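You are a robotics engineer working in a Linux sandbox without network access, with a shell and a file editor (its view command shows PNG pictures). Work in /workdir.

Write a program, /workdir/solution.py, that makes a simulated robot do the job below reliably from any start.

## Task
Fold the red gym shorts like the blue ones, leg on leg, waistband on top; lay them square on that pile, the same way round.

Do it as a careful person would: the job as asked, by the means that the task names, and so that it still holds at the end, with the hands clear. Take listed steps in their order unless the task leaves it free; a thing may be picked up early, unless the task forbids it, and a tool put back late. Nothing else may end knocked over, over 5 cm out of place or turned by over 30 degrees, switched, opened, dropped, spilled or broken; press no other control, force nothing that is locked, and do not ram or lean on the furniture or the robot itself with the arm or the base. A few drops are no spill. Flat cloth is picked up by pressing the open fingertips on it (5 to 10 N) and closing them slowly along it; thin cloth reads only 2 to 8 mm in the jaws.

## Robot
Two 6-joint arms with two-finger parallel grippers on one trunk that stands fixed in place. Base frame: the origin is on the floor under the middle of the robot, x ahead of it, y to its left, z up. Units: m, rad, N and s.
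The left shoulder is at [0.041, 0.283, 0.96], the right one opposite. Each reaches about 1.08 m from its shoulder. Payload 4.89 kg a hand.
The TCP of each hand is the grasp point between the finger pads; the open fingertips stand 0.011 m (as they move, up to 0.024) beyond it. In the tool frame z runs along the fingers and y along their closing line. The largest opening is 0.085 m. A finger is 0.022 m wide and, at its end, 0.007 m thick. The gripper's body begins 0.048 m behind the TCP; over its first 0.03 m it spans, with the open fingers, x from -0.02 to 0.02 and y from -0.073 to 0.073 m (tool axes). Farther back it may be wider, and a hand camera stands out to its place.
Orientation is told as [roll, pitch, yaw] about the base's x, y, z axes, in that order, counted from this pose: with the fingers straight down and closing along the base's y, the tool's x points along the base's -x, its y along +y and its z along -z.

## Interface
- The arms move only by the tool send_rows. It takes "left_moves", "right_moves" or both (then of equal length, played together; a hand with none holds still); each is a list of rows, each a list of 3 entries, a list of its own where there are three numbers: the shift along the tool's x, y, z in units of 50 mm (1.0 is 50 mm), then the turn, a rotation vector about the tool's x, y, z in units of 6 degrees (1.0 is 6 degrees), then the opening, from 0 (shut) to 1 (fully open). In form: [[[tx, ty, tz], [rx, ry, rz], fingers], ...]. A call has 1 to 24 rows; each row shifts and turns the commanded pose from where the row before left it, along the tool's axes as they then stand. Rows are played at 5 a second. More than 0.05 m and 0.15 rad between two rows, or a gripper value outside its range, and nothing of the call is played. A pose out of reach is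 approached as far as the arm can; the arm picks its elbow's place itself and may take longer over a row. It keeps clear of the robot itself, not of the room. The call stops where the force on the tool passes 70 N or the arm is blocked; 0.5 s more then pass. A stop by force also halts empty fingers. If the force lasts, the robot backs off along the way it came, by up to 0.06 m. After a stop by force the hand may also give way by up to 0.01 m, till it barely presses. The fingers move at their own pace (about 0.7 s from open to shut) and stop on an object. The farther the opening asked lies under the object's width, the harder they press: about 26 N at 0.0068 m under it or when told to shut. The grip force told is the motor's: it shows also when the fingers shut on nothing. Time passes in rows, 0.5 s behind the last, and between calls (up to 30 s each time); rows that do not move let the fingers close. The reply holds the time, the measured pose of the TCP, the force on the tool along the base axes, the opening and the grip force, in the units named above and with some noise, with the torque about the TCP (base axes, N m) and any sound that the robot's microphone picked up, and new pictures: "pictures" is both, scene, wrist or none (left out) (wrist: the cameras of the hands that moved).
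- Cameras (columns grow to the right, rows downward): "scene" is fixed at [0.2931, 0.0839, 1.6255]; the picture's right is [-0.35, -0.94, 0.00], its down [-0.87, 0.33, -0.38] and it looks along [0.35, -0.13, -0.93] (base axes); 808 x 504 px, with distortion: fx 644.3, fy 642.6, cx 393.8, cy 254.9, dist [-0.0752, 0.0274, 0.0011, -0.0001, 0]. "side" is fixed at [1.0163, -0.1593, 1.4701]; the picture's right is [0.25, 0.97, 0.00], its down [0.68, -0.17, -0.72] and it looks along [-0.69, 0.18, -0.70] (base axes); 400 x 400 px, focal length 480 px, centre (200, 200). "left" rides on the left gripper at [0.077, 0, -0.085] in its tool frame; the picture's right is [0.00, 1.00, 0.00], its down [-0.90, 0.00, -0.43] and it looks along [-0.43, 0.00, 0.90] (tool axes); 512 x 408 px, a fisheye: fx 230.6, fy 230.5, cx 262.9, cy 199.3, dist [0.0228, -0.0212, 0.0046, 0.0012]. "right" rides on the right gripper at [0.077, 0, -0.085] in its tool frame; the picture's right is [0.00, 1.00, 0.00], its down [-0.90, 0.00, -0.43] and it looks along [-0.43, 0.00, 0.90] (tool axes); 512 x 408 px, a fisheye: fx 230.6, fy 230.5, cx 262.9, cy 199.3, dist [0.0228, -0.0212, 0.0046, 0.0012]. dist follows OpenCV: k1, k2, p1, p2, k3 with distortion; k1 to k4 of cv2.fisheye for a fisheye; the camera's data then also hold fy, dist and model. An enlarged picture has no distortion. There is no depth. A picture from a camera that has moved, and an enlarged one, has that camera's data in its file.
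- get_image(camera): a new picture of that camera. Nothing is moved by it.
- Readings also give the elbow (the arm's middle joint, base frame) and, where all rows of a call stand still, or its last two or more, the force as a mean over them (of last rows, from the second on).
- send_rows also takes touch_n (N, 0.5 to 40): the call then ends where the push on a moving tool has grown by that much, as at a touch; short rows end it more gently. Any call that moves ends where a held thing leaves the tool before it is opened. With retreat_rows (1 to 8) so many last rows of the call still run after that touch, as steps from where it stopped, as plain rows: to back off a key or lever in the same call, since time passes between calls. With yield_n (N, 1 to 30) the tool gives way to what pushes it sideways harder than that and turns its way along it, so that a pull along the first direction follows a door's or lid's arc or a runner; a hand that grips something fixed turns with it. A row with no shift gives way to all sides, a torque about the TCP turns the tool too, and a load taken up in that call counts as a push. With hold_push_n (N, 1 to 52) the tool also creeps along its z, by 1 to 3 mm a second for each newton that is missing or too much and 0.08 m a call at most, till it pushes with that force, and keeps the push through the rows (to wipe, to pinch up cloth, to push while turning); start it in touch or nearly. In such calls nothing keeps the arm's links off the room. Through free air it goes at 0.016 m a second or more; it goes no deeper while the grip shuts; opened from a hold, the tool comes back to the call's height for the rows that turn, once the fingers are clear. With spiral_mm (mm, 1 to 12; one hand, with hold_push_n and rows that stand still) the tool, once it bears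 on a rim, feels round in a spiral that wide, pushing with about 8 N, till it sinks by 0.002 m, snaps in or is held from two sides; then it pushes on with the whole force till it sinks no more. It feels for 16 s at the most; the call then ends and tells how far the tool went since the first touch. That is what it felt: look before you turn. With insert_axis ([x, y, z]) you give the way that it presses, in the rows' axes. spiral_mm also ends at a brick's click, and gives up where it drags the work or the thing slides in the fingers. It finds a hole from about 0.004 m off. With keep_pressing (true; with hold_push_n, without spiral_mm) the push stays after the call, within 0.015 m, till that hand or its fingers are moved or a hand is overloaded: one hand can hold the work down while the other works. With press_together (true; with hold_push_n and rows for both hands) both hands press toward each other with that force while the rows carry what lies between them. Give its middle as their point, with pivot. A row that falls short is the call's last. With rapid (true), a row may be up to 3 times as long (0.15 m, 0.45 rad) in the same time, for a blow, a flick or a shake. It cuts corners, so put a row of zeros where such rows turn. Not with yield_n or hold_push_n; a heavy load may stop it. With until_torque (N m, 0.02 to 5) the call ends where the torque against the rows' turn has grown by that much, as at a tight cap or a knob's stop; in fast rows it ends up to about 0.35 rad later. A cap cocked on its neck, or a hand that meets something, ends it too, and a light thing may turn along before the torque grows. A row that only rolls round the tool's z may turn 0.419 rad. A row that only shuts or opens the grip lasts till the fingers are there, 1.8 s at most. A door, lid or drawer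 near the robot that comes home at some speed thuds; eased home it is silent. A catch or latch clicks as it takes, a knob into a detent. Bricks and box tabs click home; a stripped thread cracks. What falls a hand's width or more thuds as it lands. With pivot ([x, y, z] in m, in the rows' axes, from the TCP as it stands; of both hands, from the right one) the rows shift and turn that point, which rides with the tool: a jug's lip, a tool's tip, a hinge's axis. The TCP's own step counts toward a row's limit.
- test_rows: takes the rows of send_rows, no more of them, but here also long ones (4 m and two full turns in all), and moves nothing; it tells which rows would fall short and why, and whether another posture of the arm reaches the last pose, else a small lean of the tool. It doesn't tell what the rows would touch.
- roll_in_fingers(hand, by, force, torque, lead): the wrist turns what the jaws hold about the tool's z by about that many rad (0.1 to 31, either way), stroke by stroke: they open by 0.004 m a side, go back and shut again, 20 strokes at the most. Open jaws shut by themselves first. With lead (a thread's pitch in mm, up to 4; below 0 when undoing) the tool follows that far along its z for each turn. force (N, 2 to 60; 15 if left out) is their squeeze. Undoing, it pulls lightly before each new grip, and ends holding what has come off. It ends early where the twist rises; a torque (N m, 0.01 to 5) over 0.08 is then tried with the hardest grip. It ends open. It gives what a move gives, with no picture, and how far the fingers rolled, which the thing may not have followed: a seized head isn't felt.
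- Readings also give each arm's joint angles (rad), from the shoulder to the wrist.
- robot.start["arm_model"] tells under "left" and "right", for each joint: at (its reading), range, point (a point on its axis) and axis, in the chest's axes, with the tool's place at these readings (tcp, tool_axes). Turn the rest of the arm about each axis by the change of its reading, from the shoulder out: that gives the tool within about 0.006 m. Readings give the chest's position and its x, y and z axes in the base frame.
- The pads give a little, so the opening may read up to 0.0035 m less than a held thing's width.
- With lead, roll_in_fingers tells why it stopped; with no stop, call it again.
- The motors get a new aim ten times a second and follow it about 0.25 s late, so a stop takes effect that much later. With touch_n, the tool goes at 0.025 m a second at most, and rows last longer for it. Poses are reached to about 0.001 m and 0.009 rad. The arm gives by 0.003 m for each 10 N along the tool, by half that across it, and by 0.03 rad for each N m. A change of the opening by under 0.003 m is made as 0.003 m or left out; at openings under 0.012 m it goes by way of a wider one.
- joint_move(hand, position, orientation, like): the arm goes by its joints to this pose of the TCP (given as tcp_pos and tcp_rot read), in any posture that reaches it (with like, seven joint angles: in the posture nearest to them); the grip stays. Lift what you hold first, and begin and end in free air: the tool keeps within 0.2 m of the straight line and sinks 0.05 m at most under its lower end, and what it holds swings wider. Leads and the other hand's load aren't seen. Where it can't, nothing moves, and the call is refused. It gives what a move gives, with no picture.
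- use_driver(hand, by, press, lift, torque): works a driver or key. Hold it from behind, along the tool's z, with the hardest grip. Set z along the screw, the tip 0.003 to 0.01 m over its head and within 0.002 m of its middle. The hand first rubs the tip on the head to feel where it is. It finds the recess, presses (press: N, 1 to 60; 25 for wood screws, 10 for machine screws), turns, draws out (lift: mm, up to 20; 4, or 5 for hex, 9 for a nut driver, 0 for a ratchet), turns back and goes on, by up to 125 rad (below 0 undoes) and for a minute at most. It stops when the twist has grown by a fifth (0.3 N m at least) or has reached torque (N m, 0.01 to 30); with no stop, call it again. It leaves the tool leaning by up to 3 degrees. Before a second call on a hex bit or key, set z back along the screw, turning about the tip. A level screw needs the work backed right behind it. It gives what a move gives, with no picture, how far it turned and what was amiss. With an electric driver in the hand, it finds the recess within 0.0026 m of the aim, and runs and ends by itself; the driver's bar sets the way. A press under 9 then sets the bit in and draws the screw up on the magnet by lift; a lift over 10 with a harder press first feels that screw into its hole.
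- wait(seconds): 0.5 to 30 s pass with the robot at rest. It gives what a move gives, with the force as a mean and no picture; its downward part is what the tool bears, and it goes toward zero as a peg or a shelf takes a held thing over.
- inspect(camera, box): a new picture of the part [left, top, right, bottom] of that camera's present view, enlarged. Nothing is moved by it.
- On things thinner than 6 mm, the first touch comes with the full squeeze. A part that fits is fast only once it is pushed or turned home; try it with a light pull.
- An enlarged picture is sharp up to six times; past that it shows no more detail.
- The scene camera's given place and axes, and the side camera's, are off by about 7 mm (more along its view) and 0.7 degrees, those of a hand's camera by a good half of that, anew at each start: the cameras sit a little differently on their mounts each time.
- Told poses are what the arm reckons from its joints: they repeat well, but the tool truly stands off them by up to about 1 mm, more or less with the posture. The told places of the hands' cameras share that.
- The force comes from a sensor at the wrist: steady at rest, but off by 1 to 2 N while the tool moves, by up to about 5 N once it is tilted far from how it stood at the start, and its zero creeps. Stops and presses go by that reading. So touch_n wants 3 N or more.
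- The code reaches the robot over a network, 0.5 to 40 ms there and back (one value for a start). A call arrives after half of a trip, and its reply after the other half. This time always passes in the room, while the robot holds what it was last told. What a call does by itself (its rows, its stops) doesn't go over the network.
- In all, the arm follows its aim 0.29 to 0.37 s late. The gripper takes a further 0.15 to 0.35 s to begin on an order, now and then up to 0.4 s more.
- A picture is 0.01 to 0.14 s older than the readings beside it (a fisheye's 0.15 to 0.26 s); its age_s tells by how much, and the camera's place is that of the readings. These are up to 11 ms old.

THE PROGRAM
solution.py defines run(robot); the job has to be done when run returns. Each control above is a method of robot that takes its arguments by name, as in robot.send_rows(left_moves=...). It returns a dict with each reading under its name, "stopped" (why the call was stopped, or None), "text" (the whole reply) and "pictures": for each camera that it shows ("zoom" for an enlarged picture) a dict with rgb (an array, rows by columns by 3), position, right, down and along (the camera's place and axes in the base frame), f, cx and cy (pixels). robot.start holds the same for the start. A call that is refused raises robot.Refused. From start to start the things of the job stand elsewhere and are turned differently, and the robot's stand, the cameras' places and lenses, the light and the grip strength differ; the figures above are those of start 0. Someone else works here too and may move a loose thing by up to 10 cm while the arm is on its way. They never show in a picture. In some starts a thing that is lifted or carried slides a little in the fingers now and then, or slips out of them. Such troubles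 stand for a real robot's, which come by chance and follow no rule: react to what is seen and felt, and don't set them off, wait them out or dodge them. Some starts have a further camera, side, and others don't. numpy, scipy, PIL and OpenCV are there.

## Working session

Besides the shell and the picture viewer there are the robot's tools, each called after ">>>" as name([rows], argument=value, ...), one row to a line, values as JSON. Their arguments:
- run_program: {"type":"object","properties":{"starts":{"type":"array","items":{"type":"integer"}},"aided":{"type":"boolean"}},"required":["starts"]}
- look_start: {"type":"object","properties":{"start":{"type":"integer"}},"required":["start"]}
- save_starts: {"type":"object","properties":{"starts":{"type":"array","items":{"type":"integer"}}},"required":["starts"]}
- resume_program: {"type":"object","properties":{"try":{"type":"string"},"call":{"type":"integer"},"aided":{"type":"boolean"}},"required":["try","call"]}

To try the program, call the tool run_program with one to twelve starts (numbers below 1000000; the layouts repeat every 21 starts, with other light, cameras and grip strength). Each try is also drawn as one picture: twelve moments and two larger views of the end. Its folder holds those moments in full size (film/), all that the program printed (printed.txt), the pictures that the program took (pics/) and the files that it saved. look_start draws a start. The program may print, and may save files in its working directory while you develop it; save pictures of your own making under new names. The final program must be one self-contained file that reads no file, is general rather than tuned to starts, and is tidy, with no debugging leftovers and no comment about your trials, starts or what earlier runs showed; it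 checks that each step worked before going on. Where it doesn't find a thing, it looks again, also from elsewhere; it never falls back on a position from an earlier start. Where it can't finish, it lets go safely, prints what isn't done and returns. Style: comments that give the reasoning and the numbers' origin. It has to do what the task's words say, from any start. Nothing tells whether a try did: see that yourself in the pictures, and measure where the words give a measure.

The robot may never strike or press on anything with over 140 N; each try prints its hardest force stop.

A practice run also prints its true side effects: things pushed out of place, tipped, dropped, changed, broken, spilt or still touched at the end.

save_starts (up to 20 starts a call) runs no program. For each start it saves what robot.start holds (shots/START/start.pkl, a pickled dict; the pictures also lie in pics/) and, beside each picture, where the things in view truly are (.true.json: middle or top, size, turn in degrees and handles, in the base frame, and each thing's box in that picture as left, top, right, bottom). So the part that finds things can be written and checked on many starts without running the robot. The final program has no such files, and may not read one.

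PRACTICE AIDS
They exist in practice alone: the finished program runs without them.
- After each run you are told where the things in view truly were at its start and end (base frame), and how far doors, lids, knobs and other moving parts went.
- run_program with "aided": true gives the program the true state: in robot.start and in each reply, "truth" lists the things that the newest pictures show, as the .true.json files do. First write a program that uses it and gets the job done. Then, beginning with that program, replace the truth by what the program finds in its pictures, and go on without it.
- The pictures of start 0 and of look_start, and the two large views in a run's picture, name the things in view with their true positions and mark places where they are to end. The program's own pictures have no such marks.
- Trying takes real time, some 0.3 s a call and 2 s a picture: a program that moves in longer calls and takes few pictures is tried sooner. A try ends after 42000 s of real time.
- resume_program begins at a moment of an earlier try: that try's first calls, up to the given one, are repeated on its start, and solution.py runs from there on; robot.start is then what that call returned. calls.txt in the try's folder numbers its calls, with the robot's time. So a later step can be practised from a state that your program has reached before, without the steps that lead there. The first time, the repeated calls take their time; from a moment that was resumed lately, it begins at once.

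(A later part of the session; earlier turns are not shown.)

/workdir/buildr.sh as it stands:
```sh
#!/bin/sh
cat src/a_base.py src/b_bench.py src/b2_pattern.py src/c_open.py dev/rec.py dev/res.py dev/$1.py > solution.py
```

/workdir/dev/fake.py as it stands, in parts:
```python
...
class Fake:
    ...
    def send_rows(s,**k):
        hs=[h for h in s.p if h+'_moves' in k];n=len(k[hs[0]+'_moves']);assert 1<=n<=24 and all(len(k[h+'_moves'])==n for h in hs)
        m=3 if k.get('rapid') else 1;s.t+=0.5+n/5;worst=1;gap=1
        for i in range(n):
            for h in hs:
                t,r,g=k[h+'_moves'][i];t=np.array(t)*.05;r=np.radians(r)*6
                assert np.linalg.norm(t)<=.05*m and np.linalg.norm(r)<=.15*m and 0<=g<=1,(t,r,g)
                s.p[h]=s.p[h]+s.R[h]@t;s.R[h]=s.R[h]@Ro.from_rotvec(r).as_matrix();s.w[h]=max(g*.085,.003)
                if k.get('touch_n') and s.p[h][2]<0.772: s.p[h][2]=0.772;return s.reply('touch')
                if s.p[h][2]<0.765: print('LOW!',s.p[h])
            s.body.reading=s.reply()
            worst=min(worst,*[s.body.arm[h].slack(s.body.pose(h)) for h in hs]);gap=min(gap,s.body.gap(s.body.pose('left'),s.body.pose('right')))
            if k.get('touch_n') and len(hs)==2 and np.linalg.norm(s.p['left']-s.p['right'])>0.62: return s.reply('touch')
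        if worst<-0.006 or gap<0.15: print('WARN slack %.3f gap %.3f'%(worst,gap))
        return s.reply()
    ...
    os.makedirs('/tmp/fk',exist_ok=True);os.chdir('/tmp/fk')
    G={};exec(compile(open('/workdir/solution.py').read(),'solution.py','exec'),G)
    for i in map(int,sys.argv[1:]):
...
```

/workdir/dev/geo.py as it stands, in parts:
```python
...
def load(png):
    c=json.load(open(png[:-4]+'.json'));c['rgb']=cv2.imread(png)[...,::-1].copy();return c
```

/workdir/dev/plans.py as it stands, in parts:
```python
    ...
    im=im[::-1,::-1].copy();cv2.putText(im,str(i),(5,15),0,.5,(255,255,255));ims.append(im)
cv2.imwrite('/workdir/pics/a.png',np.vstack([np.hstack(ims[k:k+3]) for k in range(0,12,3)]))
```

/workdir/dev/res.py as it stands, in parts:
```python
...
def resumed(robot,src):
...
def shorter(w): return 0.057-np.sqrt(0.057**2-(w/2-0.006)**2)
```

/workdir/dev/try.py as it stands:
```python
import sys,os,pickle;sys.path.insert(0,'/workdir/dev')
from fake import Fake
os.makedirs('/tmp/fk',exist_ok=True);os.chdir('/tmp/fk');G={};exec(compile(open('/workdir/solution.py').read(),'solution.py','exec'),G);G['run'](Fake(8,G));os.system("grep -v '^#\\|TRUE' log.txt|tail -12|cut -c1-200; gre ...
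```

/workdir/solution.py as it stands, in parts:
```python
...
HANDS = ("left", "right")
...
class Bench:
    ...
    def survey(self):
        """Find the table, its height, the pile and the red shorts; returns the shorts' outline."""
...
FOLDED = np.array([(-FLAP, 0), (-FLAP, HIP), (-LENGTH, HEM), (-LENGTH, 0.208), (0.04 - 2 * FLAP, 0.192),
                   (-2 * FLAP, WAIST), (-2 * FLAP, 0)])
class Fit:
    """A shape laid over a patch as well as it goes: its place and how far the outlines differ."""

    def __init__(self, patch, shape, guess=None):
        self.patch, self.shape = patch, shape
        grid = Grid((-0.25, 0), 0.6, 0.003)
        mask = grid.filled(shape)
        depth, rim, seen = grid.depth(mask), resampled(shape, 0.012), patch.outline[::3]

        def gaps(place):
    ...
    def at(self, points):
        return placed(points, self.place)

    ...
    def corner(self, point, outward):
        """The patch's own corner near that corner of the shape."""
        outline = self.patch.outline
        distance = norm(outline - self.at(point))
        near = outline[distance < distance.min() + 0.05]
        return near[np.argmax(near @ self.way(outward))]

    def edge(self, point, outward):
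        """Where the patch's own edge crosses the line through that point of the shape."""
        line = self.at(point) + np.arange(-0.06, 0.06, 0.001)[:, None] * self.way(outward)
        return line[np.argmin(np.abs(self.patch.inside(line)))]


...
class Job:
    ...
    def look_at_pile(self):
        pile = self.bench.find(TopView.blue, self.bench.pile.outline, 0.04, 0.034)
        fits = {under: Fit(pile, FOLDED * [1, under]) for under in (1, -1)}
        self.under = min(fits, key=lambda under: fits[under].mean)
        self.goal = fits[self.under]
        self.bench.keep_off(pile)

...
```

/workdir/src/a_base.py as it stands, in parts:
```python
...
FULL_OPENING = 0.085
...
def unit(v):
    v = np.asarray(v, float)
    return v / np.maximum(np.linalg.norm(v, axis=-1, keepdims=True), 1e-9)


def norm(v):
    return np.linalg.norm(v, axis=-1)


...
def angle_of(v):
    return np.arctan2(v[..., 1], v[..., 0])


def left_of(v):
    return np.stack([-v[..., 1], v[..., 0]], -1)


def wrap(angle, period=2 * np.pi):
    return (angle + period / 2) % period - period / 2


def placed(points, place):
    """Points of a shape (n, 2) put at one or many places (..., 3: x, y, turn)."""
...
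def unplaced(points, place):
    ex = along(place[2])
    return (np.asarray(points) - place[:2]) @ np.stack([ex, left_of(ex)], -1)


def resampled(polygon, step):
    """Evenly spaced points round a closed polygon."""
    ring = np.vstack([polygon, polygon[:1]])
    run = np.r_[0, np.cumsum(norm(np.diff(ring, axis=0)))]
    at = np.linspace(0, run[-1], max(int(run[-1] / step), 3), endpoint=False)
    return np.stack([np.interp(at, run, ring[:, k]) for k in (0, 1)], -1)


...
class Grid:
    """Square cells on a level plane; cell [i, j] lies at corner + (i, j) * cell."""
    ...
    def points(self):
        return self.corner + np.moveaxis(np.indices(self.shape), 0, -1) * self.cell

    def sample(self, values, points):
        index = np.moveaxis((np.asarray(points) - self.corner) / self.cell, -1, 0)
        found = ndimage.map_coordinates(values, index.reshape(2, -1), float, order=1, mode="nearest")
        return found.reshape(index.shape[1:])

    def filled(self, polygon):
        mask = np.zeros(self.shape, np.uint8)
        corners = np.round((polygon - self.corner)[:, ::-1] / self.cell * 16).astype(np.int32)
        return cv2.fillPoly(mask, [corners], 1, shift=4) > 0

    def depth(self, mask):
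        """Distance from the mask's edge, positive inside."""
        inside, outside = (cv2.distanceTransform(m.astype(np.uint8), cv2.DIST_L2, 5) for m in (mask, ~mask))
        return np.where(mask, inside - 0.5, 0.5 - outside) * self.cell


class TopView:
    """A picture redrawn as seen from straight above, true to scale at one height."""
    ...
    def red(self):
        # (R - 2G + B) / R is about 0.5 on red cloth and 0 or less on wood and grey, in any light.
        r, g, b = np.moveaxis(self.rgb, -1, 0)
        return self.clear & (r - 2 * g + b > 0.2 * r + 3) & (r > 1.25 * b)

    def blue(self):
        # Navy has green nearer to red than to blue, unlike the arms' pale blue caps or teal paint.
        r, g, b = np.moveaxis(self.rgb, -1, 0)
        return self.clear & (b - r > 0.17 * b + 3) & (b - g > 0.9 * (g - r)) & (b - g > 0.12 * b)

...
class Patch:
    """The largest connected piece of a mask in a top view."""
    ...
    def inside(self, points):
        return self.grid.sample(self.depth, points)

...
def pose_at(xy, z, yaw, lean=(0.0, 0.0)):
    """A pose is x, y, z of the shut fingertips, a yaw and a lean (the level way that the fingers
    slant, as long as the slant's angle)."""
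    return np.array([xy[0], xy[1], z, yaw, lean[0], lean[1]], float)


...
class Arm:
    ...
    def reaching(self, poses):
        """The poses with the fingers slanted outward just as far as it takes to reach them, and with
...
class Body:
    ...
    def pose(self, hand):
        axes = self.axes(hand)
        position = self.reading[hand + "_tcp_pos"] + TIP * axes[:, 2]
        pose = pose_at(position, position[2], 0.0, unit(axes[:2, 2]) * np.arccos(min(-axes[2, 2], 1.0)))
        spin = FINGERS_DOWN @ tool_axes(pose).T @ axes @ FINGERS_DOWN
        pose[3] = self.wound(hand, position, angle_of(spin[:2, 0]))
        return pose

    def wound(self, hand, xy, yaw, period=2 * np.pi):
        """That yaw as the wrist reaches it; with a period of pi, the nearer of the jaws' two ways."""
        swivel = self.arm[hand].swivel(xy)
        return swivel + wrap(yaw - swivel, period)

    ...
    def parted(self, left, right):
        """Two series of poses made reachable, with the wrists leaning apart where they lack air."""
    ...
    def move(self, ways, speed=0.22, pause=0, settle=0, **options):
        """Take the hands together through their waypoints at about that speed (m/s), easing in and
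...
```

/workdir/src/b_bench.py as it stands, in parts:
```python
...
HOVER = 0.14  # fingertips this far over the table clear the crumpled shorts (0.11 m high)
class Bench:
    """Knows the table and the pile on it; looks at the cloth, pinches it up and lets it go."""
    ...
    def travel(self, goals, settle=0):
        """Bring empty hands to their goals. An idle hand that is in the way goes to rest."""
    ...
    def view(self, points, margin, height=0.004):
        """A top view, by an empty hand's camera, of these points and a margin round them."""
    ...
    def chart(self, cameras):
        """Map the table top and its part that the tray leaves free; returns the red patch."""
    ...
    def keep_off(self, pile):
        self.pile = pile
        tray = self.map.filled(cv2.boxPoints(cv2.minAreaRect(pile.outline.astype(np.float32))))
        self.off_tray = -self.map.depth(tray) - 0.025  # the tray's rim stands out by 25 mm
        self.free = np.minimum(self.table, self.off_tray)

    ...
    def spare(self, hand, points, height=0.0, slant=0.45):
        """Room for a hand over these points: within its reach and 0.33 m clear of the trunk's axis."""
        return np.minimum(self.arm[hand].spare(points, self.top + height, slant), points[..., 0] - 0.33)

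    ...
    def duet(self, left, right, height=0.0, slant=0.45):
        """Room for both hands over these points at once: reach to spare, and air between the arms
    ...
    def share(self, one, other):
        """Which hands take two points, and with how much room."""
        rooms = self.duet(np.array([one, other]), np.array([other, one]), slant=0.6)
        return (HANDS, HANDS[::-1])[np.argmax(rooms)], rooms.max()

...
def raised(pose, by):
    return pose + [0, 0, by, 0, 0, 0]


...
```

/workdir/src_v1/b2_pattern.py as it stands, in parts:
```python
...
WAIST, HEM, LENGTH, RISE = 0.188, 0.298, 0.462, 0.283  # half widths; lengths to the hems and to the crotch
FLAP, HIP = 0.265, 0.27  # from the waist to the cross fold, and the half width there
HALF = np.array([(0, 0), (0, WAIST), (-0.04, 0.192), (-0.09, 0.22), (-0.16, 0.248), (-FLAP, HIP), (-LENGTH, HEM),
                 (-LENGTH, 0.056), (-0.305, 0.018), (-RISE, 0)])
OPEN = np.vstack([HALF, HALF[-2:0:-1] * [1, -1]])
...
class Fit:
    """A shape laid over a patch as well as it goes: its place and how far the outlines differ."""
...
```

```bash
cd /workdir && python - <<'E'
import json,glob
for t in json.load(open(glob.glob('/workdir/shots/1/pics/*scene.true.json')[0]))['things']: print(t)
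E
cat > dev/maps.py <<'E'
# cache a surveyed Bench for every layout
import sys,os,time,pickle;sys.path.insert(0,'/workdir/dev')
from fake import Fake
os.makedirs('/tmp/fk',exist_ok=True);os.chdir('/tmp/fk')
exec(open('/workdir/solution.py').read())
out={};ims=[]
for i in range(21):
    f=Fake(i,globals());j=Job(f);b=j.bench;o=b.survey();j.look_at_pile()
    out[i]=dict(table=b.table,off_tray=b.off_tray,free=b.free,top=b.top,goal=j.goal.place,heap=o)
    im=np.zeros(b.map.shape+(3,),np.uint8);im[b.table>0]=(120,120,120);im[b.free>0]=(140,190,220)
    im=cv2.resize(im,None,fx=1.3,fy=1.3)
    px=lambda P:((np.asarray(P)-b.map.corner)/b.map.cell*1.3)[...,::-1].round().astype(np.int32)
    cv2.polylines(im,[px(o)],True,(0,0,255));cv2.polylines(im,[px(j.goal.at(FOLDED))],True,(255,0,0))
    for h in HANDS: cv2.circle(im,tuple(map(int,px(b.arm[h].foot[:2]))),int(1.06/0.008*1.3),(0,255,0));cv2.circle(im,tuple(map(int,px(b.arm[h].foot[:2]))),int(.91/0.008*1.3),(0,128,0))
    im=im[::-1,::-1].copy();cv2.putText(im,str(i),(5,15),0,.5,(255,255,255));ims.append(im)
pickle.dump(out,open('/workdir/dev/maps.pkl','wb'))
ims+=[ims[0]*0]*3
cv2.imwrite('/workdir/pics/a.png',np.vstack([np.hstack(ims[k:k+4]) for k in range(0,24,4)]))
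E
sed -i 's/gap<0.15/gap<0.02/' dev/fake.py; time python dev/maps.py | tail
```

```text
{'name': 'red gym shorts', 'centre': [0.828, -0.392, 0.782], 'corners': [[0.944, -0.437, 0.787], [0.846, -0.259, 0.752], [0.7, -0.36, 0.758], [0.811, -0.519, 0.755]], 'top_z': 0.863, 'own_corners': [[0.872, -0.394, 0.751], [0.845, -0.273, 0.751], [0.74, -0.287, 0.756], [0.733, -0.417, 0.752]], 'lies_open': 0.19, 'neck': [0.79, -0.322, 0.751], 'box': [253, 358, 420, 522]}
{'name': 'folded blue shorts', 'centre': [0.653, 0.165, 0.778], 'size': [0.317, 0.278, 0.016], 'yaw': 99.0, 'tilt': 0, 'foot_top_z': [0.77, 0.786], 'box': [579, 266, 785, 444]}
{'name': 'folded blue shorts', 'centre': [0.662, 0.17, 0.762], 'size': [0.317, 0.278, 0.016], 'yaw': 97.0, 'tilt': 0, 'foot_top_z': [0.751, 0.772], 'box': [576, 267, 649, 439]}
{'name': 'linen tray', 'centre': [0.651, 0.161, 0.756], 'size': [0.35, 0.32, 0.012], 'yaw': 98.0, 'tilt': 0, 'foot_top_z': [0.75, 0.762], 'box': [562, 246, 807, 460]}Traceback (most recent call last):
  File "/workdir/dev/maps.py", line 8, in <module>
    f=Fake(i,globals());j=Job(f);b=j.bench;o=b.survey();j.look_at_pile()
  File "/workdir/dev/fake.py", line 7, in __init__
    s.G=G;S=pickle.load(open(f'/workdir/runs/007_start{i}/survey.pkl','rb'))[0]
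                        ~~~~^^^^^^^^^^^^^^^^^^^^^^^^^^^^^^^^^^^^^^^^^^^^^^^
FileNotFoundError: [Errno 2] No such file or directory: '/workdir/runs/007_start3/survey.pkl'

real	0m1.373s
user	0m1.385s
sys	0m0.170s
```

View /workdir/pics/a.png

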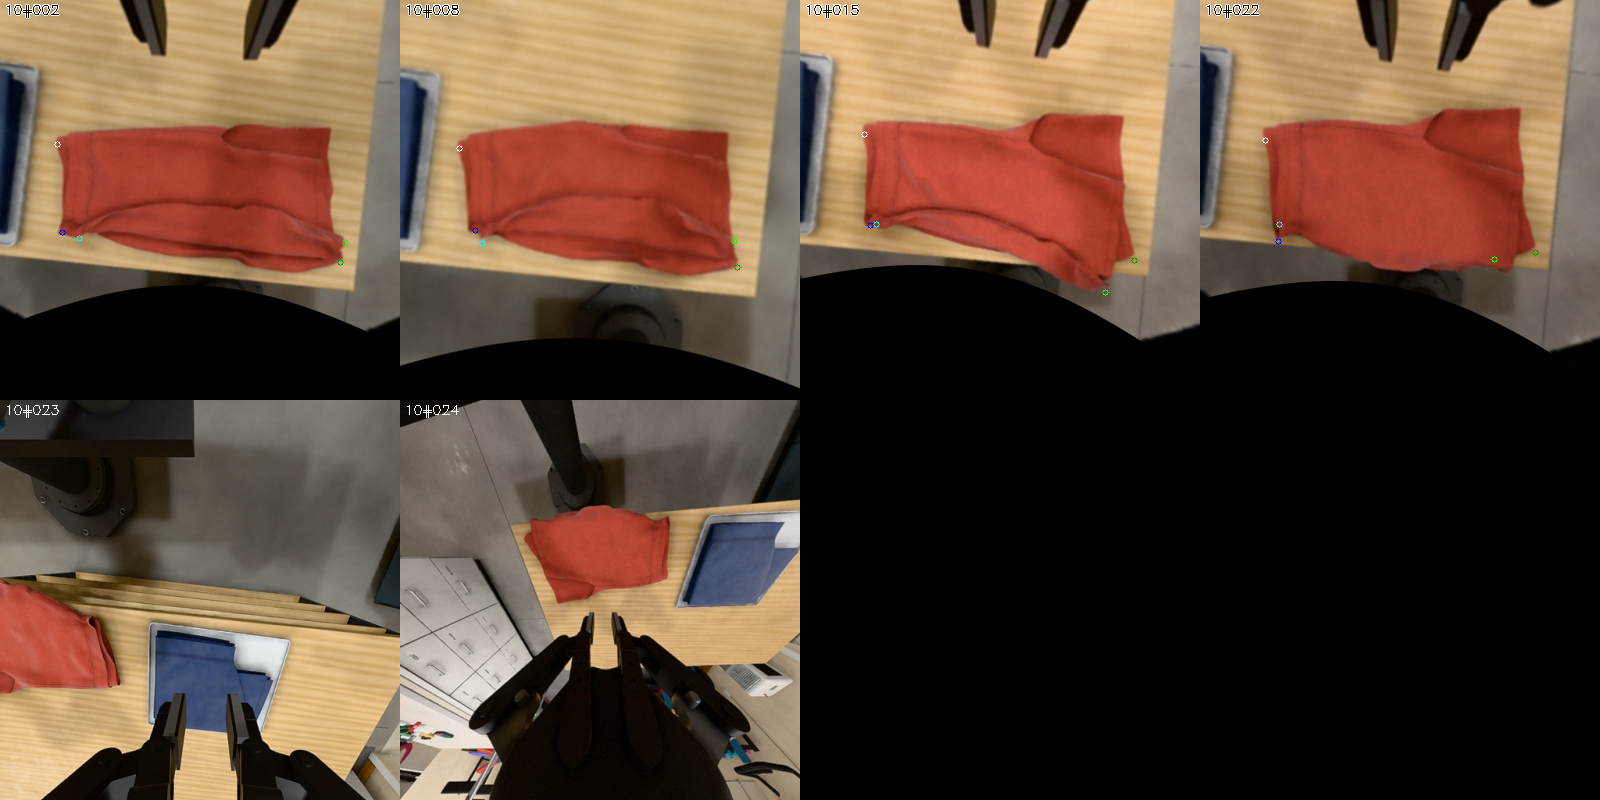

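```bash
cd /workdir && ls -d runs/00[1-7]_* | tr '\n' ' '; ls runs/*/survey.pkl | tr '\n' ' '; ls shots | tr '\n' ' '; python - <<'E'
import pickle
S=pickle.load(open('/workdir/runs/007_start1/survey.pkl','rb'));print(len(S),S[0].keys(),[t['name'] for t in S[0]['truth']])
E
```

```text
runs/003_start1 runs/004_start16 runs/006_start16 runs/006_start37 runs/006_start58 runs/006_start79 runs/007_start0 runs/007_start1 runs/007_start11 runs/007_start14 runs/007_start17 runs/007_start19 runs/007_start2 runs/007_start20 runs/007_start5 runs/007_start7 runs/007_start8 runs/007_start9 runs/007_start0/survey.pkl runs/007_start1/survey.pkl runs/007_start11/survey.pkl runs/007_start14/survey.pkl runs/007_start17/survey.pkl runs/007_start19/survey.pkl runs/007_start2/survey.pkl runs/007_start20/survey.pkl runs/007_start5/survey.pkl runs/007_start7/survey.pkl runs/007_start8/survey.pkl runs/007_start9/survey.pkl 0 1 10 100 11 12 121 13 14 15 16 17 18 19 2 3 37 4 5 58 6 7 79 8 9 2 dict_keys(['stopped', 'text', 't', 'left_tcp_pos', 'left_tcp_rot', 'left_contact_force', 'left_moment', 'left_grip_width', 'left_grip_force', 'left_joint angles', 'left_elbow', 'right_tcp_pos', 'right_tcp_rot', 'right_contact_force', 'right_moment', 'right_grip_width', 'right_grip_force', 'right_joint angles', 'right_elbow', "left joints allow a turn about the tool's z of", "right joints allow a turn about the tool's z of", 'chest position', 'chest axes', 'truth', 'pictures']) ['red gym shorts']
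```

```bash
cd /workdir && cat > dev/maps.py <<'E'
# table outline, pile place and heap outline of every surveyed layout
import sys,os,time,pickle,json,glob
exec(open('/workdir/src/a_base.py').read()+open('/workdir/src/b_bench.py').read())
out={}
class R: pass
for i in range(21):
    r=R();r.start=pickle.load(open('/workdir/shots/0/start.pkl','rb'));b=Bench(r);b.top=0.75
    if os.path.exists(f'/workdir/runs/009_start{i}'):
        cams=[list(pickle.load(open(f'/workdir/runs/009_start{i}/my/00{n}.pkl','rb'))['pictures'].values())[0] for n in (2,3)]
    elif os.path.exists(f'/workdir/runs/007_start{i}'):
        S=pickle.load(open(f'/workdir/runs/007_start{i}/survey.pkl','rb'))[0];cams=[S['pictures'][h] for h in HANDS]
    else: continue
    heap=b.chart(cams)
    tab=cv2.convexHull(b.map.points()[b.table>0].astype(np.float32))[:,0].astype(float)
    exec(open('/workdir/src_v1/b2_pattern.py').read())
    vs=[TopView(c,Grid(b.pile.middle,0.35,0.002),0.784) for c in cams];ps=[Patch(v,v.blue()) for v in vs]
    fit=min((Fit(p,FOLDED) for p in ps if p.area>0.02),key=lambda f:f.mean)
    goal=np.r_[fit.at((-2*FLAP,0)),wrap(fit.place[2]+np.pi)]
    out[i]=dict(table=tab,goal=goal,heap=heap.outline);K=placed((-FLAP+0.012,-0.018),goal);S=placed((-FLAP+0.012,-0.252),goal)
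    print(i,goal.round(2),round(fit.mean,4),b.share(K,S)[0],[round(float(min(b.spare(h,p,0.05,s) for h,p in zip(b.share(K,S)[0],(K,S)))),3) for s in (0.6,0.8,1.0,1.2)])
print(b.arm['right'].foot,b.arm['right'].hand)
pickle.dump(out,open('/workdir/dev/maps.pkl','wb'))
E
python dev/maps.py
```

```text
0 [0.77 0.4  2.45] 0.0032 ('right', 'left') [-0.083, -0.057, -0.045, -0.047]
1 [ 0.54 -0.02 -3.02] 0.0028 ('right', 'left') [0.195, 0.221, 0.233, 0.23]
2 [ 0.52  0.59 -3.06] 0.0052 ('right', 'left') [-0.216, -0.19, -0.178, -0.181]
3 [0.58 0.26 2.99] 0.0057 ('right', 'left') [0.037, 0.064, 0.076, 0.073]
5 [ 0.5  -0.08  3.01] 0.0026 ('right', 'left') [0.274, 0.3, 0.313, 0.31]
6 [0.61 0.33 3.09] 0.004 ('right', 'left') [-0.052, -0.026, -0.013, -0.016]
7 [ 1.05 -0.19  0.19] 0.0036 ('left', 'right') [0.046, 0.072, 0.085, 0.082]
8 [0.49 0.4  3.07] 0.0034 ('right', 'left') [-0.018, 0.009, 0.021, 0.018]
9 [ 0.54  0.62 -3.13] 0.0059 ('right', 'left') [-0.242, -0.216, -0.203, -0.206]
10 [0.5  0.44 3.02] 0.0036 ('right', 'left') [-0.046, -0.02, -0.007, -0.01]
11 [ 0.38  0.37 -3.13] 0.0027 ('right', 'left') [0.055, 0.081, 0.093, 0.09]
13 [ 0.45  0.34 -3.1 ] 0.0036 ('right', 'left') [0.028, 0.055, 0.067, 0.064]
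14 [ 1.02 -0.48  0.05] 0.0029 ('left', 'right') [-0.122, -0.096, -0.083, -0.086]
15 [ 0.5   0.29 -2.97] 0.0032 ('right', 'left') [0.024, 0.05, 0.062, 0.059]
16 [0.48 0.42 3.14] 0.0034 ('right', 'left') [-0.039, -0.013, -0.001, -0.003]
17 [ 0.51  0.04 -2.97] 0.0045 ('right', 'left') [0.179, 0.206, 0.218, 0.215]
18 [0.55 0.34 3.11] 0.0044 ('right', 'left') [-0.026, 0.0, 0.013, 0.01]
19 [0.78 0.35 2.17] 0.005 ('right', 'left') [-0.033, -0.007, 0.006, 0.003]
20 [0.55 0.02 3.07] 0.0046 ('right', 'left') [0.189, 0.216, 0.228, 0.225]
[ 0.0601 -0.4199  0.9599] 0.26602091
```

```bash
cd /workdir && cat > dev/feas.py <<'E'
import sys,os,time,pickle
exec(open('/workdir/src/a_base.py').read()+open('/workdir/src/b_bench.py').read()+open('/workdir/src/b2_pattern.py').read())
M=pickle.load(open('/workdir/dev/maps.pkl','rb'))
F=np.array([(0,0),(0,WAIST),(-0.068,0.208),(-0.068,HEM),(-FLAP,HIP),(-FLAP,0)])*[1,-1]
class R: pass
ims=[]
for i,m in M.items():
    r=R();r.start=pickle.load(open('/workdir/shots/0/start.pkl','rb'));b=Bench(r);b.top=0.75
    b.table=b.map.depth(b.map.filled(m['table']));p=R();p.outline=placed(F,m['goal']);b.keep_off(p)
    pts=b.map.points()[::2,::2].reshape(-1,2);pts=pts[b.room(pts)>0];tu=np.arange(48)*np.pi/24
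    P=np.c_[np.repeat(pts,48,0),np.tile(tu,len(pts))]
    room=b.room(placed(np.vstack([OPEN,resampled(OPEN,0.08)]),P)).min(1);k=room>-0.04;P=P[k];room=room[k]
    def duo(a,c,h=0,s=0.65): return b.duet(placed(a,P),placed(c,P),h,s)
    def either(*prs): return np.maximum(np.min([duo(a,c,*o) for a,c,*o in prs],0),np.min([duo(c,a,*o) for a,c,*o in prs],0))
    k=np.minimum(b.spare('left',placed((-.23,0),P)),b.spare('right',placed((-.23,0),P)))>-0.15;P=P[k];room=room[k]
    sp=either(((-.02,.165),(-.02,-.165)),((-.47,.165),(-.47,-.165),0.46,1.0))
    f1=either(((-.085,.2),(-.41,.275)),((-.085,-.19),(-.41,-.265)))
    ks=[(-FLAP,-.018),(-FLAP,-.25)]
    if b.share(*placed(ks,m['goal']))[0][0]=='right': ks=ks[::-1]
    hf=duo(*ks,0,0.5)
    im=np.zeros(b.map.shape+(3,),np.uint8);im[b.table>0]=(120,120,120);im[b.free>0]=(140,190,220)
    im=cv2.resize(im,None,fx=1.3,fy=1.3);px=lambda P:((np.asarray(P)-b.map.corner)/b.map.cell*1.3)[...,::-1].round().astype(np.int32)
    o=[]
    for col,A in (((0,0,255),[room,sp,f1,hf]),((200,0,200),[room,sp,f1])):
        A=np.array(A);k=np.argmax(A.min(0));o+=[P[k].round(2),A[:,k].round(3)]
        cv2.polylines(im,[px(placed(OPEN,P[k]))],True,col)
    print(i,*o,len(P))
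    cv2.polylines(im,[px(p.outline)],True,(255,0,0))
    for h in HANDS: cv2.circle(im,tuple(map(int,px(b.arm[h].foot[:2]))),int(1.06/0.008*1.3),(0,255,0))
    im=im[::-1,::-1].copy();cv2.putText(im,str(i),(5,15),0,.5,(255,255,255));ims.append(im)
ims+=[ims[0]*0]
cv2.imwrite('/workdir/pics/a.png',np.vstack([np.hstack(ims[k:k+4]) for k in range(0,20,4)]))
E
time python dev/feas.py
```

```text
0 [ 0.5 -0.1  3.8] [0.01  0.001 0.003 0.128] [0.89 0.18 0.79] [0.015 0.018 0.055] 5349
1 [ 0.82 -0.46  4.84] [-0.015 -0.011 -0.02   0.025] [ 0.82 -0.46  4.84] [-0.015 -0.011 -0.02 ] 4603
2 [0.79 0.06 4.84] [-0.033 -0.025 -0.037  0.026] [0.79 0.06 4.84] [-0.033 -0.025 -0.037] 1347
3 [ 0.73 -0.26  4.58] [-0.008 -0.017  0.018  0.105] [ 0.73 -0.26  4.58] [-0.008 -0.017  0.018] 1895
5 [ 0.39 -0.35  3.01] [-0.022 -0.023  0.001  0.128] [ 0.39 -0.35  3.01] [-0.022 -0.023  0.001] 4275
6 [ 0.76 -0.19  4.58] [ 0.009 -0.004  0.004  0.104] [ 0.76 -0.19  4.58] [ 0.009 -0.004  0.004] 5501
7 [ 0.74 -0.19  4.97] [0.025 0.055 0.05  0.102] [0.55 0.24 1.83] [0.035 0.062 0.049] 4629
8 [ 0.81 -0.11  4.84] [0.011 0.025 0.034 0.081] [ 0.81 -0.11  4.84] [0.011 0.025 0.034] 2695
9 [0.5  0.29 3.14] [-0.03  -0.027  0.015  0.02 ] [0.5  0.29 3.14] [-0.03  -0.027  0.015] 3036
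10 [0.69 0.35 1.7 ] [0.018 0.034 0.025 0.022] [0.69 0.35 1.7 ] [0.018 0.034 0.025] 6705
11 [ 0.79 -0.13  4.97] [0.043 0.047 0.06  0.07 ] [ 0.79 -0.13  4.97] [0.043 0.047 0.06 ] 5929
13 [ 0.76 -0.14  4.84] [0.011 0.025 0.09  0.105] [ 0.76 -0.14  4.84] [0.011 0.025 0.09 ] 2583
14 [ 0.63 -0.45  4.71] [0.013 0.027 0.035 0.05 ] [ 0.63 -0.45  4.71] [0.013 0.027 0.035] 2338
15 [ 0.73 -0.22  4.71] [0.008 0.017 0.086 0.104] [ 0.73 -0.22  4.71] [0.008 0.017 0.086] 6997
16 [ 0.81 -0.11  4.97] [0.037 0.041 0.038 0.069] [ 0.81 -0.11  4.97] [0.037 0.041 0.038] 5956
17 [ 0.52 -0.21  3.14] [-0.001 -0.003  0.004  0.127] [ 0.52 -0.21  3.14] [-0.001 -0.003  0.004] 7648
18 [ 0.79 -0.16  4.71] [0.005 0.    0.037 0.096] [ 0.79 -0.16  4.71] [0.005 0.    0.037] 3378
19 [0.49 0.1  2.49] [0.005 0.015 0.027 0.128] [0.89 0.1  0.65] [0.031 0.072 0.036] 5320
20 [ 0.47 -0.27  3.14] [-0.022  0.008  0.019  0.127] [ 0.47 -0.27  3.14] [-0.022  0.008  0.019] 3395
real	0m30.447s
user	0m26.864s
sys	0m3.357s
```

View /workdir/pics/a.png

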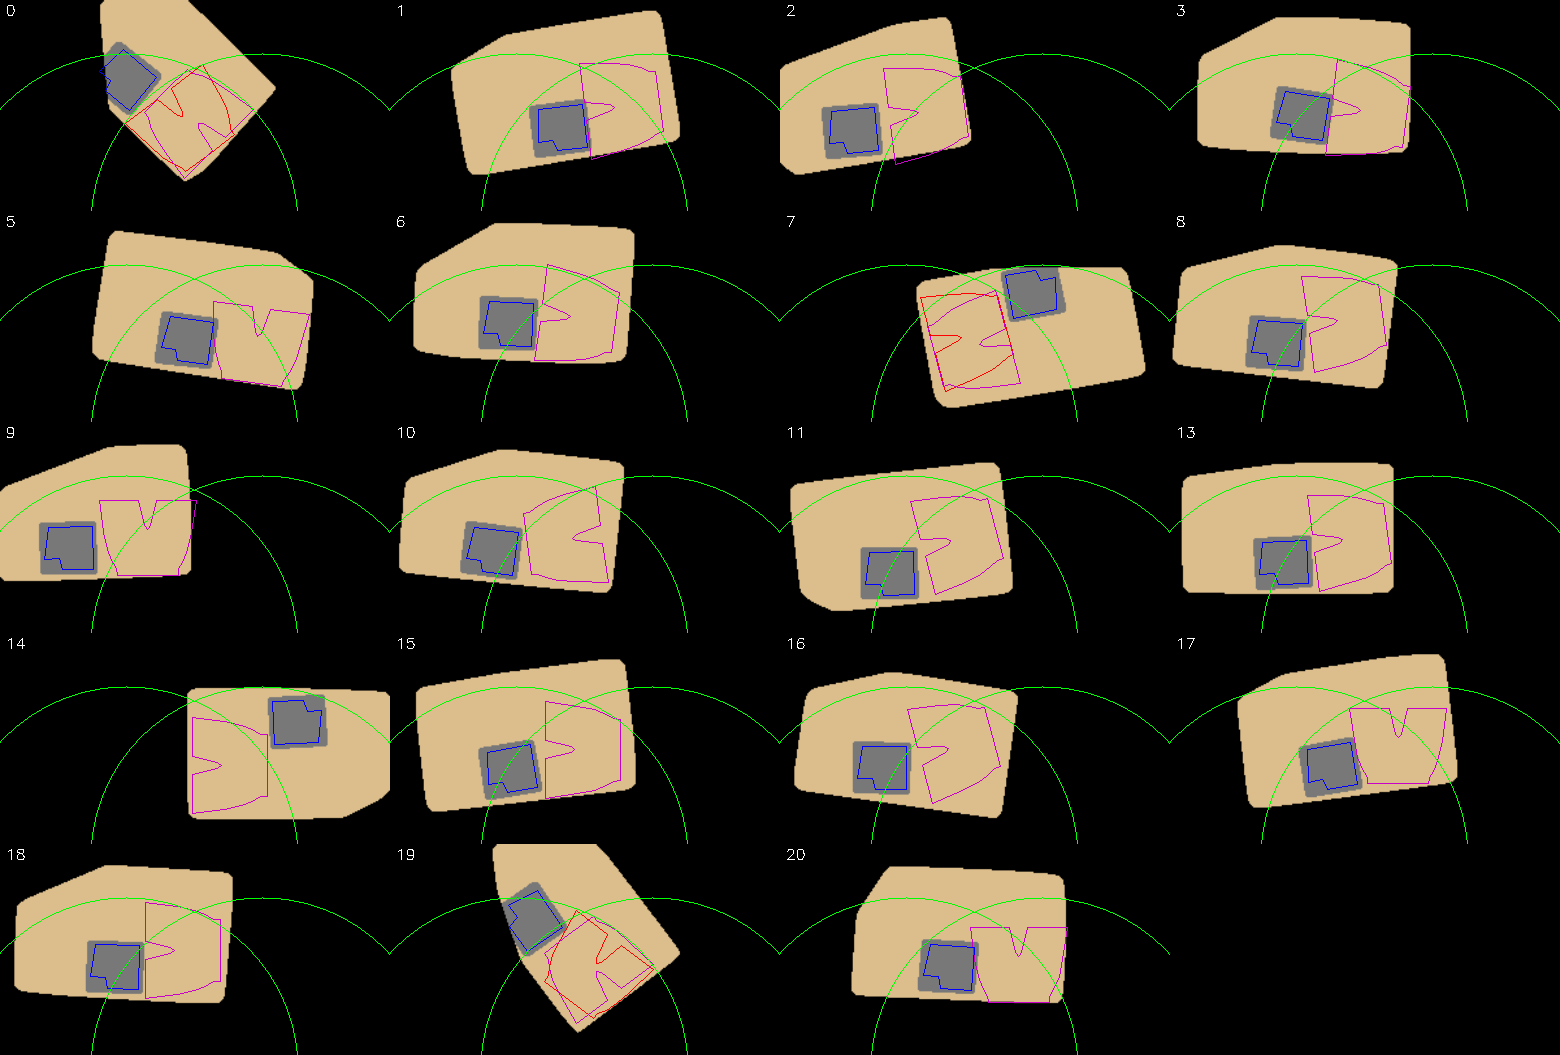

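```bash
cd /workdir && cat > dev/x4.py <<'E'

def rub(b,paths,force,opening):
    body=b.body
    paths={h:b.arm[h].reaching(p) for h,p in paths.items()}
    if len(paths)==2: paths=body.parted(**paths)
    for p in paths.values(): p[:,2]+=0.008-shorter(opening)
    body.opening.update({h:opening for h in paths})
    assert b.travel({h:raised(p[0],0.08) for h,p in paths.items()})
    body.move({h:p[:1] for h,p in paths.items()},speed=0.15)
    body.move({h:p[1:] for h,p in paths.items()},0.1,pause=4,hold_push_n=force)
    body.opening.update({h:FULL_OPENING for h in paths})
    body.move({h:[raised(body.pose(h),0.1)] for h in paths})
def main(robot):
    j,b,body,seen=resumed(robot,'009_start10');c=seen(73)
    b.mount_error={'left': np.array([ 0.00673356, -0.00395081,  0.        ]), 'right': np.array([ 0.00530176, -0.00584274,  0.        ])}
    def look(g=None,m=0.04):
        fit=Fit(j.look(j.cloth.outline,m),HALF,g)
        if FAKE: fit=Fit(c,HALF)
        print('RES',fit.place,fit.mean,fit.worst);return fit
    def push(by):
        way=j.goal.way((0,np.sign(by)));mid=j.goal.at((-1.5*FLAP,0.149));a=mid-(0.175+0.011)*way
        yaw=body.wound('left',a,angle_of(way),np.pi);z=b.top+0.004-0.013;body.opening['left']=FULL_OPENING
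        s=pose_at(a-0.035*way,z,yaw);e=pose_at(a+abs(by)*way,z,yaw)
        assert b.travel({'left':raised(s,HOVER)})
        body.move({'left':[s]});body.move({'left':[e]},speed=0.12)
        body.move({'left':[pose_at(e[:2]-0.015*way,z+0.005,yaw),pose_at(e[:2]-0.02*way,z+HOVER,yaw)]})
        old=j.goal.place;b.pile.outline=b.pile.outline+abs(by)*way
        if not FAKE: j.look_at_pile()
        print('RES pile',old,j.goal.place,j.goal.mean)
    j.look_at_pile();push(0.2)
    fit=look()
    steps=np.linspace(0,1,6)[:,None]
    def motion(fit,d):
        m=fit.at((-0.24,0.135));P=np.r_[m,fit.place[2]]+steps*d
        return np.c_[placed((0.24,-0.135),P),P[:,2]]
    P=motion(fit,[0.16,0.05,0.0]);pt=placed((-0.24,0.11),P);y0=body.wound('left',pt[0],P[0,2]+np.pi/2,np.pi)
    rub(b,{'left':[pose_at(p,b.top,y0+q[2]-P[0,2]) for p,q in zip(pt,P)]},6,0.075);print('RES want',P[-1])
    j.cloth.outline=placed(HALF,P[-1]);fit=look(P[-1])
    P=motion(fit,[-0.08,0.1,-0.6]);paths={}
    for h,o in (('left',(-0.11,0.11)),('right',(-0.36,0.16))):
        pt=placed(o,P);y0=body.wound(h,pt[0],P[0,2],np.pi);paths[h]=[pose_at(p,b.top,y0+q[2]-P[0,2]) for p,q in zip(pt,P)]
    rub(b,paths,5,0.03);print('RES want',P[-1])
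    j.cloth.outline=placed(HALF,P[-1]);fit=look(P[-1])
    P=motion(fit,[0.0,-0.14,0.3]);pt=placed((-0.25,0.135),P);y0=body.wound('right',pt[0],P[0,2]+np.pi/2,np.pi)
    rub(b,{'right':[pose_at(p,b.top,y0+q[2]-P[0,2]) for p,q in zip(pt,P)]},7,0.075);print('RES want',P[-1])
    j.cloth.outline=placed(HALF,P[-1]);fit=look(P[-1])
    push(-0.2)
FAKE='fk' in os.getcwd()
E
./buildr.sh x4 && python dev/try.py
```

```text
LOW! [0.64482065 0.74530868 0.76497076]
LOW! [0.64315671 0.72256126 0.76497076]
LOW! [0.64149276 0.69981384 0.76497076]
LOW! [0.63982881 0.67706642 0.76497076]
LOW! [0.63816486 0.654319   0.76497076]
LOW! [0.63650092 0.63157158 0.76497076]
LOW! [0.63483697 0.60882417 0.76497076]
LOW! [0.63317302 0.58607675 0.76497076]
LOW! [0.63150907 0.56332933 0.76497076]
LOW! [0.63051071 0.54968088 0.76497076]
LOW! [0.63017792 0.54513139 0.76497076]
RES pile [1.0167334 0.3814113 6.2100353] [1.0167334 0.3814113 6.2100353] 0.0028198905968486957
#32 t=54.4 w=1 push n=6  l[0.632, 0.565,
```

>>> resume_program(try="009_start10", call=73, aided=true)

```text
start 10: the program ran to its end; ended at 239 s after 34 calls; force stops 0; side effects: none; picture: runs/016_start10/film.png
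truly, at the start (base frame, m): red gym shorts middle [0.658, -0.013, 0.782], its own corners (two of the hem, then the upper outer ends) [[0.697, -0.032, 0.751], [0.721, 0.09, 0.751], [0.619, 0.119, 0.756], [0.561, 0.002, 0.752]], the middle of its top edge [0.651, 0.067, 0.751], 19% lying open
truly, at the end (base frame, m): red gym shorts middle [0.63, 0.127, 0.758], its own corners (two of the hem, then the upper outer ends) [[0.479, -0.071, 0.773], [0.446, -0.062, 0.76], [0.609, 0.345, 0.758], [0.622, 0.343, 0.798]], the middle of its top edge [0.779, 0.342, 0.766], 44% lying open; folded blue shorts middle [0.651, 0.596, 0.778], turned 83.0 degrees; folded blue shorts middle [0.661, 0.599, 0.762], turned 82.0 degrees; linen tray middle [0.648, 0.593, 0.756], turned 83.0 degrees
```

```bash
cd /workdir; grep -v 'view>\|TRUE' runs/016_start10/log.txt | sed 's/ M\[[^]]*\]//g; s/, /,/g' | cut -c1-190| head -50;  ALL=1 python dev/sheet.py pics/a.png 400 0.4 4 '16:10:look>find'
```

```text
top 0.75
#3 t=177.6 w=6 push>travel n=8 {'rapid': True} l[0.625,0.374,0.905] F[0.3,0.3,0.2] w0.0852 
#4 t=179.3 w=14 push n=5  l[0.625,0.373,0.765] F[0.6,-0.4,0.6] w0.0852 
#5 t=182.4 w=30 push n=12  l[0.654,0.607,0.765] F[0.3,-3.5,0.2] w0.0852 
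#6 t=184.3 w=33 push n=6  l[0.653,0.588,0.905] F[0.5,0.2,-0.6] w0.0852 
RES pile [ 1.02861906  0.39377347 -0.12967438] [1.05278498 0.59041039 6.15302598] 0.002674933120718141
RES [0.67178135 0.36168287 1.69767068] 0.0075337505457073045 0.02619055945803639
#11 t=191.8 w=41 rub>travel n=4 {'rapid': True} l[0.594,0.111,0.852] F[0.3,0.3,0.0] w0.0751 
#12 t=193.5 w=49 rub n=5  l[0.593,0.11,0.773] F[0.7,0.0,0.6] w0.0751 
#13 t=197.2 w=111 rub n=15 {'hold_push_n': 6} l[0.752,0.159,0.769] F[-2.2,-0.8,4.6] w0.0757 
#14 t=198.7 w=124 rub n=4  l[0.752,0.159,0.866] F[0.4,-0.3,-0.6] w0.0852 
RES want [0.83178135 0.41168287 1.69767068]
RES [0.78632091 0.41459552 1.7827402 ] 0.008928928834809228 0.029874524864538426
#17 t=203.7 w=129 rub>travel n=10 {'rapid': True} l[0.702,0.285,0.861] F[0.0,-0.4,0.1] w0.0296 r[0.708,0.03,0.862] F[-0.1,-0.8,-0.4] w0.0296 
#18 t=205.4 w=141 rub n=5  l[0.703,0.284,0.782] F[0.6,0.4,0.6] w0.0296 r[0.706,0.029,0.782] F[0.0,-0.2,0.3] w0.0296 
#19 t=209.3 w=213 rub n=16 {'hold_push_n': 5} l[0.697,0.361,0.778] F[0.9,-1.6,4.5] w0.03 r[0.557,0.148,0.778] F[1.6,-1.6,5.2] w0.0304 
#20 t=211.5 w=232 rub n=4  l[0.697,0.362,0.876] F[0.4,0.1,-0.9] w0.0852 r[0.556,0.149,0.875] F[0.1,0.1,-0.1] w0.0852 
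RES want [0.84060405 0.42263961 1.1827402 ]
RES [0.84178095 0.42269453 1.20792018] 0.007770457369543206 0.02390157106601808
#23 t=218.1 w=239 rub>travel n=12 {'rapid': True} l[0.421,0.582,1.173] F[0.3,-0.2,-0.1] w0.0852 r[0.628,0.237,0.853] F[-0.3,-0.8,-0.8] w0.0751 
#24 t=219.8 w=249 rub n=5  r[0.627,0.237,0.773] F[-0.4,0.4,0.1] w0.0751 
#25 t=223.1 w=304 rub n=13 {'hold_push_n': 7} r[0.63,0.098,0.769] F[1.0,4.1,7.4] w0.0747 
#26 t=224.6 w=320 rub n=4  r[0.629,0.097,0.865] F[0.1,0.1,-0.8] w0.0852 
RES want [0.78019425 0.33728666 1.50792018]
RES [0.79984094 0.33903095 1.44266907] 0.008159256392780945 0.020900220399232793
#29 t=229.2 w=330 push>travel n=9 {'rapid': True} l[0.707,1.007,0.904] F[0.3,-0.7,0.2] w0.0852 
#30 t=230.9 w=331 push n=5  l[0.707,1.01,0.766] F[0.4,-0.1,0.3] w0.0852 
#31 t=234.0 w=337 push n=12  l[0.676,0.776,0.764] F[1.1,2.8,0.5] w0.0852 
#32 t=235.9 w=339 push n=6  l[0.679,0.795,0.904] F[0.4,0.0,-0.3] w0.0852 
RES pile [1.05278498 0.59041039 6.15302598] [1.02491862 0.39077826 6.14785871] 0.0025748589504634616
```

View /workdir/pics/a.png

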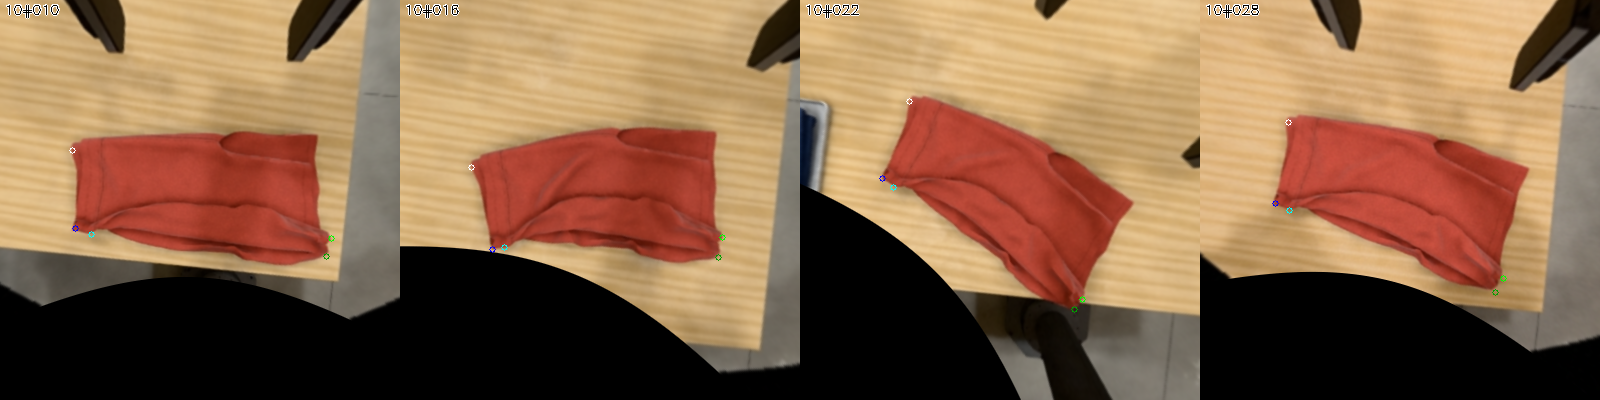

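```bash
cd /workdir && cat > src/b2_pattern.py <<'E'


# ---------------------------------------------------------------- the shorts' cut

# Measured on the flat shorts. In their own frame the middle of the waist is the origin and the legs run along -x.
WAIST, HEM, LENGTH, RISE = 0.188, 0.298, 0.462, 0.283  # half widths; lengths to the hems and to the crotch
BAND = 0.04  # the waistband's stitch line runs this far from the edge, a hem's only 0.025 m
FLAP, HIP = 0.265, 0.27  # on the blue shorts: from the waist to the cross fold, and the width there
HALF = np.array([(0, 0), (0, WAIST), (-BAND, 0.192), (-0.09, 0.22), (-0.16, 0.248), (-FLAP, HIP), (-LENGTH, HEM),
                 (-LENGTH, 0.056), (-0.305, 0.018), (-RISE, 0)])
OPEN = np.vstack([HALF, HALF[-2:0:-1] * [1, -1]])
FOLDED = np.array([(0, 0), (0, WAIST), (-BAND, 0.192), (LENGTH - 2 * FLAP, 0.208), (LENGTH - 2 * FLAP, HEM),
                   (-FLAP, HIP), (-FLAP, 0)])


class Fit:
    """A shape laid over a patch as well as it goes: its place and how far the outlines differ."""

    def __init__(self, patch, shape, guess=None):
        self.patch, self.shape = patch, shape
        self.grid = Grid((-0.25, 0), 0.6, 0.003)
        mask = self.grid.filled(shape)
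        self.depth, rim, seen = self.grid.depth(mask), resampled(shape, 0.012), patch.outline[::3]

        def gaps(place):
            return np.r_[patch.inside(placed(rim, place)), self.grid.sample(self.depth, unplaced(seen, place))]

        guesses = [guess]
        if guess is None:
            middle = self.grid.points()[mask].mean(0)
            guesses = [np.r_[patch.middle - placed(middle, (0, 0, turn)), turn] for turn in np.arange(24) * np.pi / 12]
            guesses = sorted(guesses, key=lambda place: np.abs(gaps(place)).mean())[:6]
        best = min((least_squares(gaps, place, loss="soft_l1", f_scale=0.004, x_scale=(1, 1, 4), max_nfev=25)
                    for place in guesses), key=lambda result: result.cost)
        self.place, self.mean, self.worst = best.x, np.abs(best.fun).mean(), np.abs(best.fun).max()
        self.cover = patch.area / (mask.sum() * self.grid.cell ** 2)

    def at(self, points):
        return placed(points, self.place)

    def way(self, direction):
        return placed(unit(direction), (0, 0, self.place[2]))

    def corner(self, point, outward):
        """The patch's own corner near that corner of the shape."""
        outline = self.patch.outline
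        distance = norm(outline - self.at(point))
        near = outline[distance < distance.min() + 0.05]
        return near[np.argmax(near @ self.way(outward))]

    def edge(self, point, outward):
        """Where the patch's own edge crosses the line through that point of the shape."""
        line = self.at(point) + np.arange(-0.06, 0.06, 0.001)[:, None] * self.way(outward)
        return line[np.argmin(np.abs(self.patch.inside(line)))]


def waistband(patch):
    """The two ends of the stretch of the outline that has the waistband's stitch line beside it,
    and how much of that line shows."""
    outline, step, count = patch.outline, 0.004, len(patch.outline)
    rim = ndimage.gaussian_filter1d(outline, 1.5, axis=0, mode="wrap")
    inward = left_of(unit(np.roll(rim, -6, 0) - np.roll(rim, 6, 0)))
    depths = np.arange(0.008, 0.072, 0.002)
    light = patch.grid.sample(np.log(patch.view.rgb[..., 0] + 1), rim[:, None] + depths[:, None] * inward[:, None])
    light = ndimage.gaussian_filter1d(light, 2.5, axis=0, mode="wrap")
    # A stitch line is darker than the cloth 6 mm to either side; the shadow of a fold is one-sided.
    dark = np.minimum(light[:, :-6], light[:, 6:]) - light[:, 3:-3]
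    shows = np.clip(dark[:, np.abs(depths[3:-3] - BAND + 0.002) < 0.007].max(1) / 0.02, 0, 1)
    run = np.r_[0, np.cumsum(np.tile(shows, 2))] * step
    corners = [(np.argmin(norm(outline - point)), np.pi - angle) for point, angle in patch.corners(0.03, 2.8)]
    best = (-np.inf, None, 0.0)
    for first, first_bend in corners:
        for last, last_bend in corners:
            length = (last - first) % count
            if 0.15 < length * step < 2 * WAIST + 0.05 and norm(outline[first] - outline[last]) > 0.85 * length * step:
                shown = run[first + length] - run[first]
                score = shown - 0.25 * length * step + 0.03 * (first_bend + last_bend)
                if score > best[0]:
                    best = (score, outline[[first, last]], shown)
    return best[1:]
E
cat > dev/band.py <<'E'
import sys,os,glob,pickle
exec(open('/workdir/src/a_base.py').read()+open('/workdir/src/b2_pattern.py').read())
ims=[];S=224
for f in sorted(glob.glob(f'/workdir/runs/{int(sys.argv[1]):03d}_*/my/[0-9]*.pkl')):
    d=pickle.load(open(f,'rb'))
    if 'spread>look' not in d['stack']: continue
    cam=list(d['pictures'].values())[0]
    v=TopView(cam,Grid(cam['position'][:2],0.7,0.002),0.754);p=Patch(v,v.red())
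    ends,shown=waistband(p);fit=Fit(p,OPEN)
    g=Grid(p.middle,0.38,0.76/S);im=TopView(cam,g,0.754).rgb.astype(np.uint8)[::-1,::-1,::-1].copy()
    px=lambda q:tuple(map(int,(S-1-(q-g.corner)/g.cell)[::-1].round()))
    if ends is not None: cv2.line(im,px(ends[0]),px(ends[1]),(0,255,0) if shown>0.1 else (255,0,0),1)
    cv2.putText(im,f"{f.split('start')[1].split('/')[0]}#{f[-7:-4]} s{shown:.2f} c{fit.cover:.2f} m{fit.mean*1000:.0f}",(2,12),0,0.4,(0,0,0),1);ims.append(im)
while len(ims)%8: ims.append(ims[0]*0)
cv2.imwrite('/workdir/pics/a.png',np.vstack([np.hstack(ims[k:k+8]) for k in range(0,len(ims),8)]))
E
time python dev/band.py 9
```

```text
real	0m7.433s
user	0m6.627s
sys	0m0.850s
```

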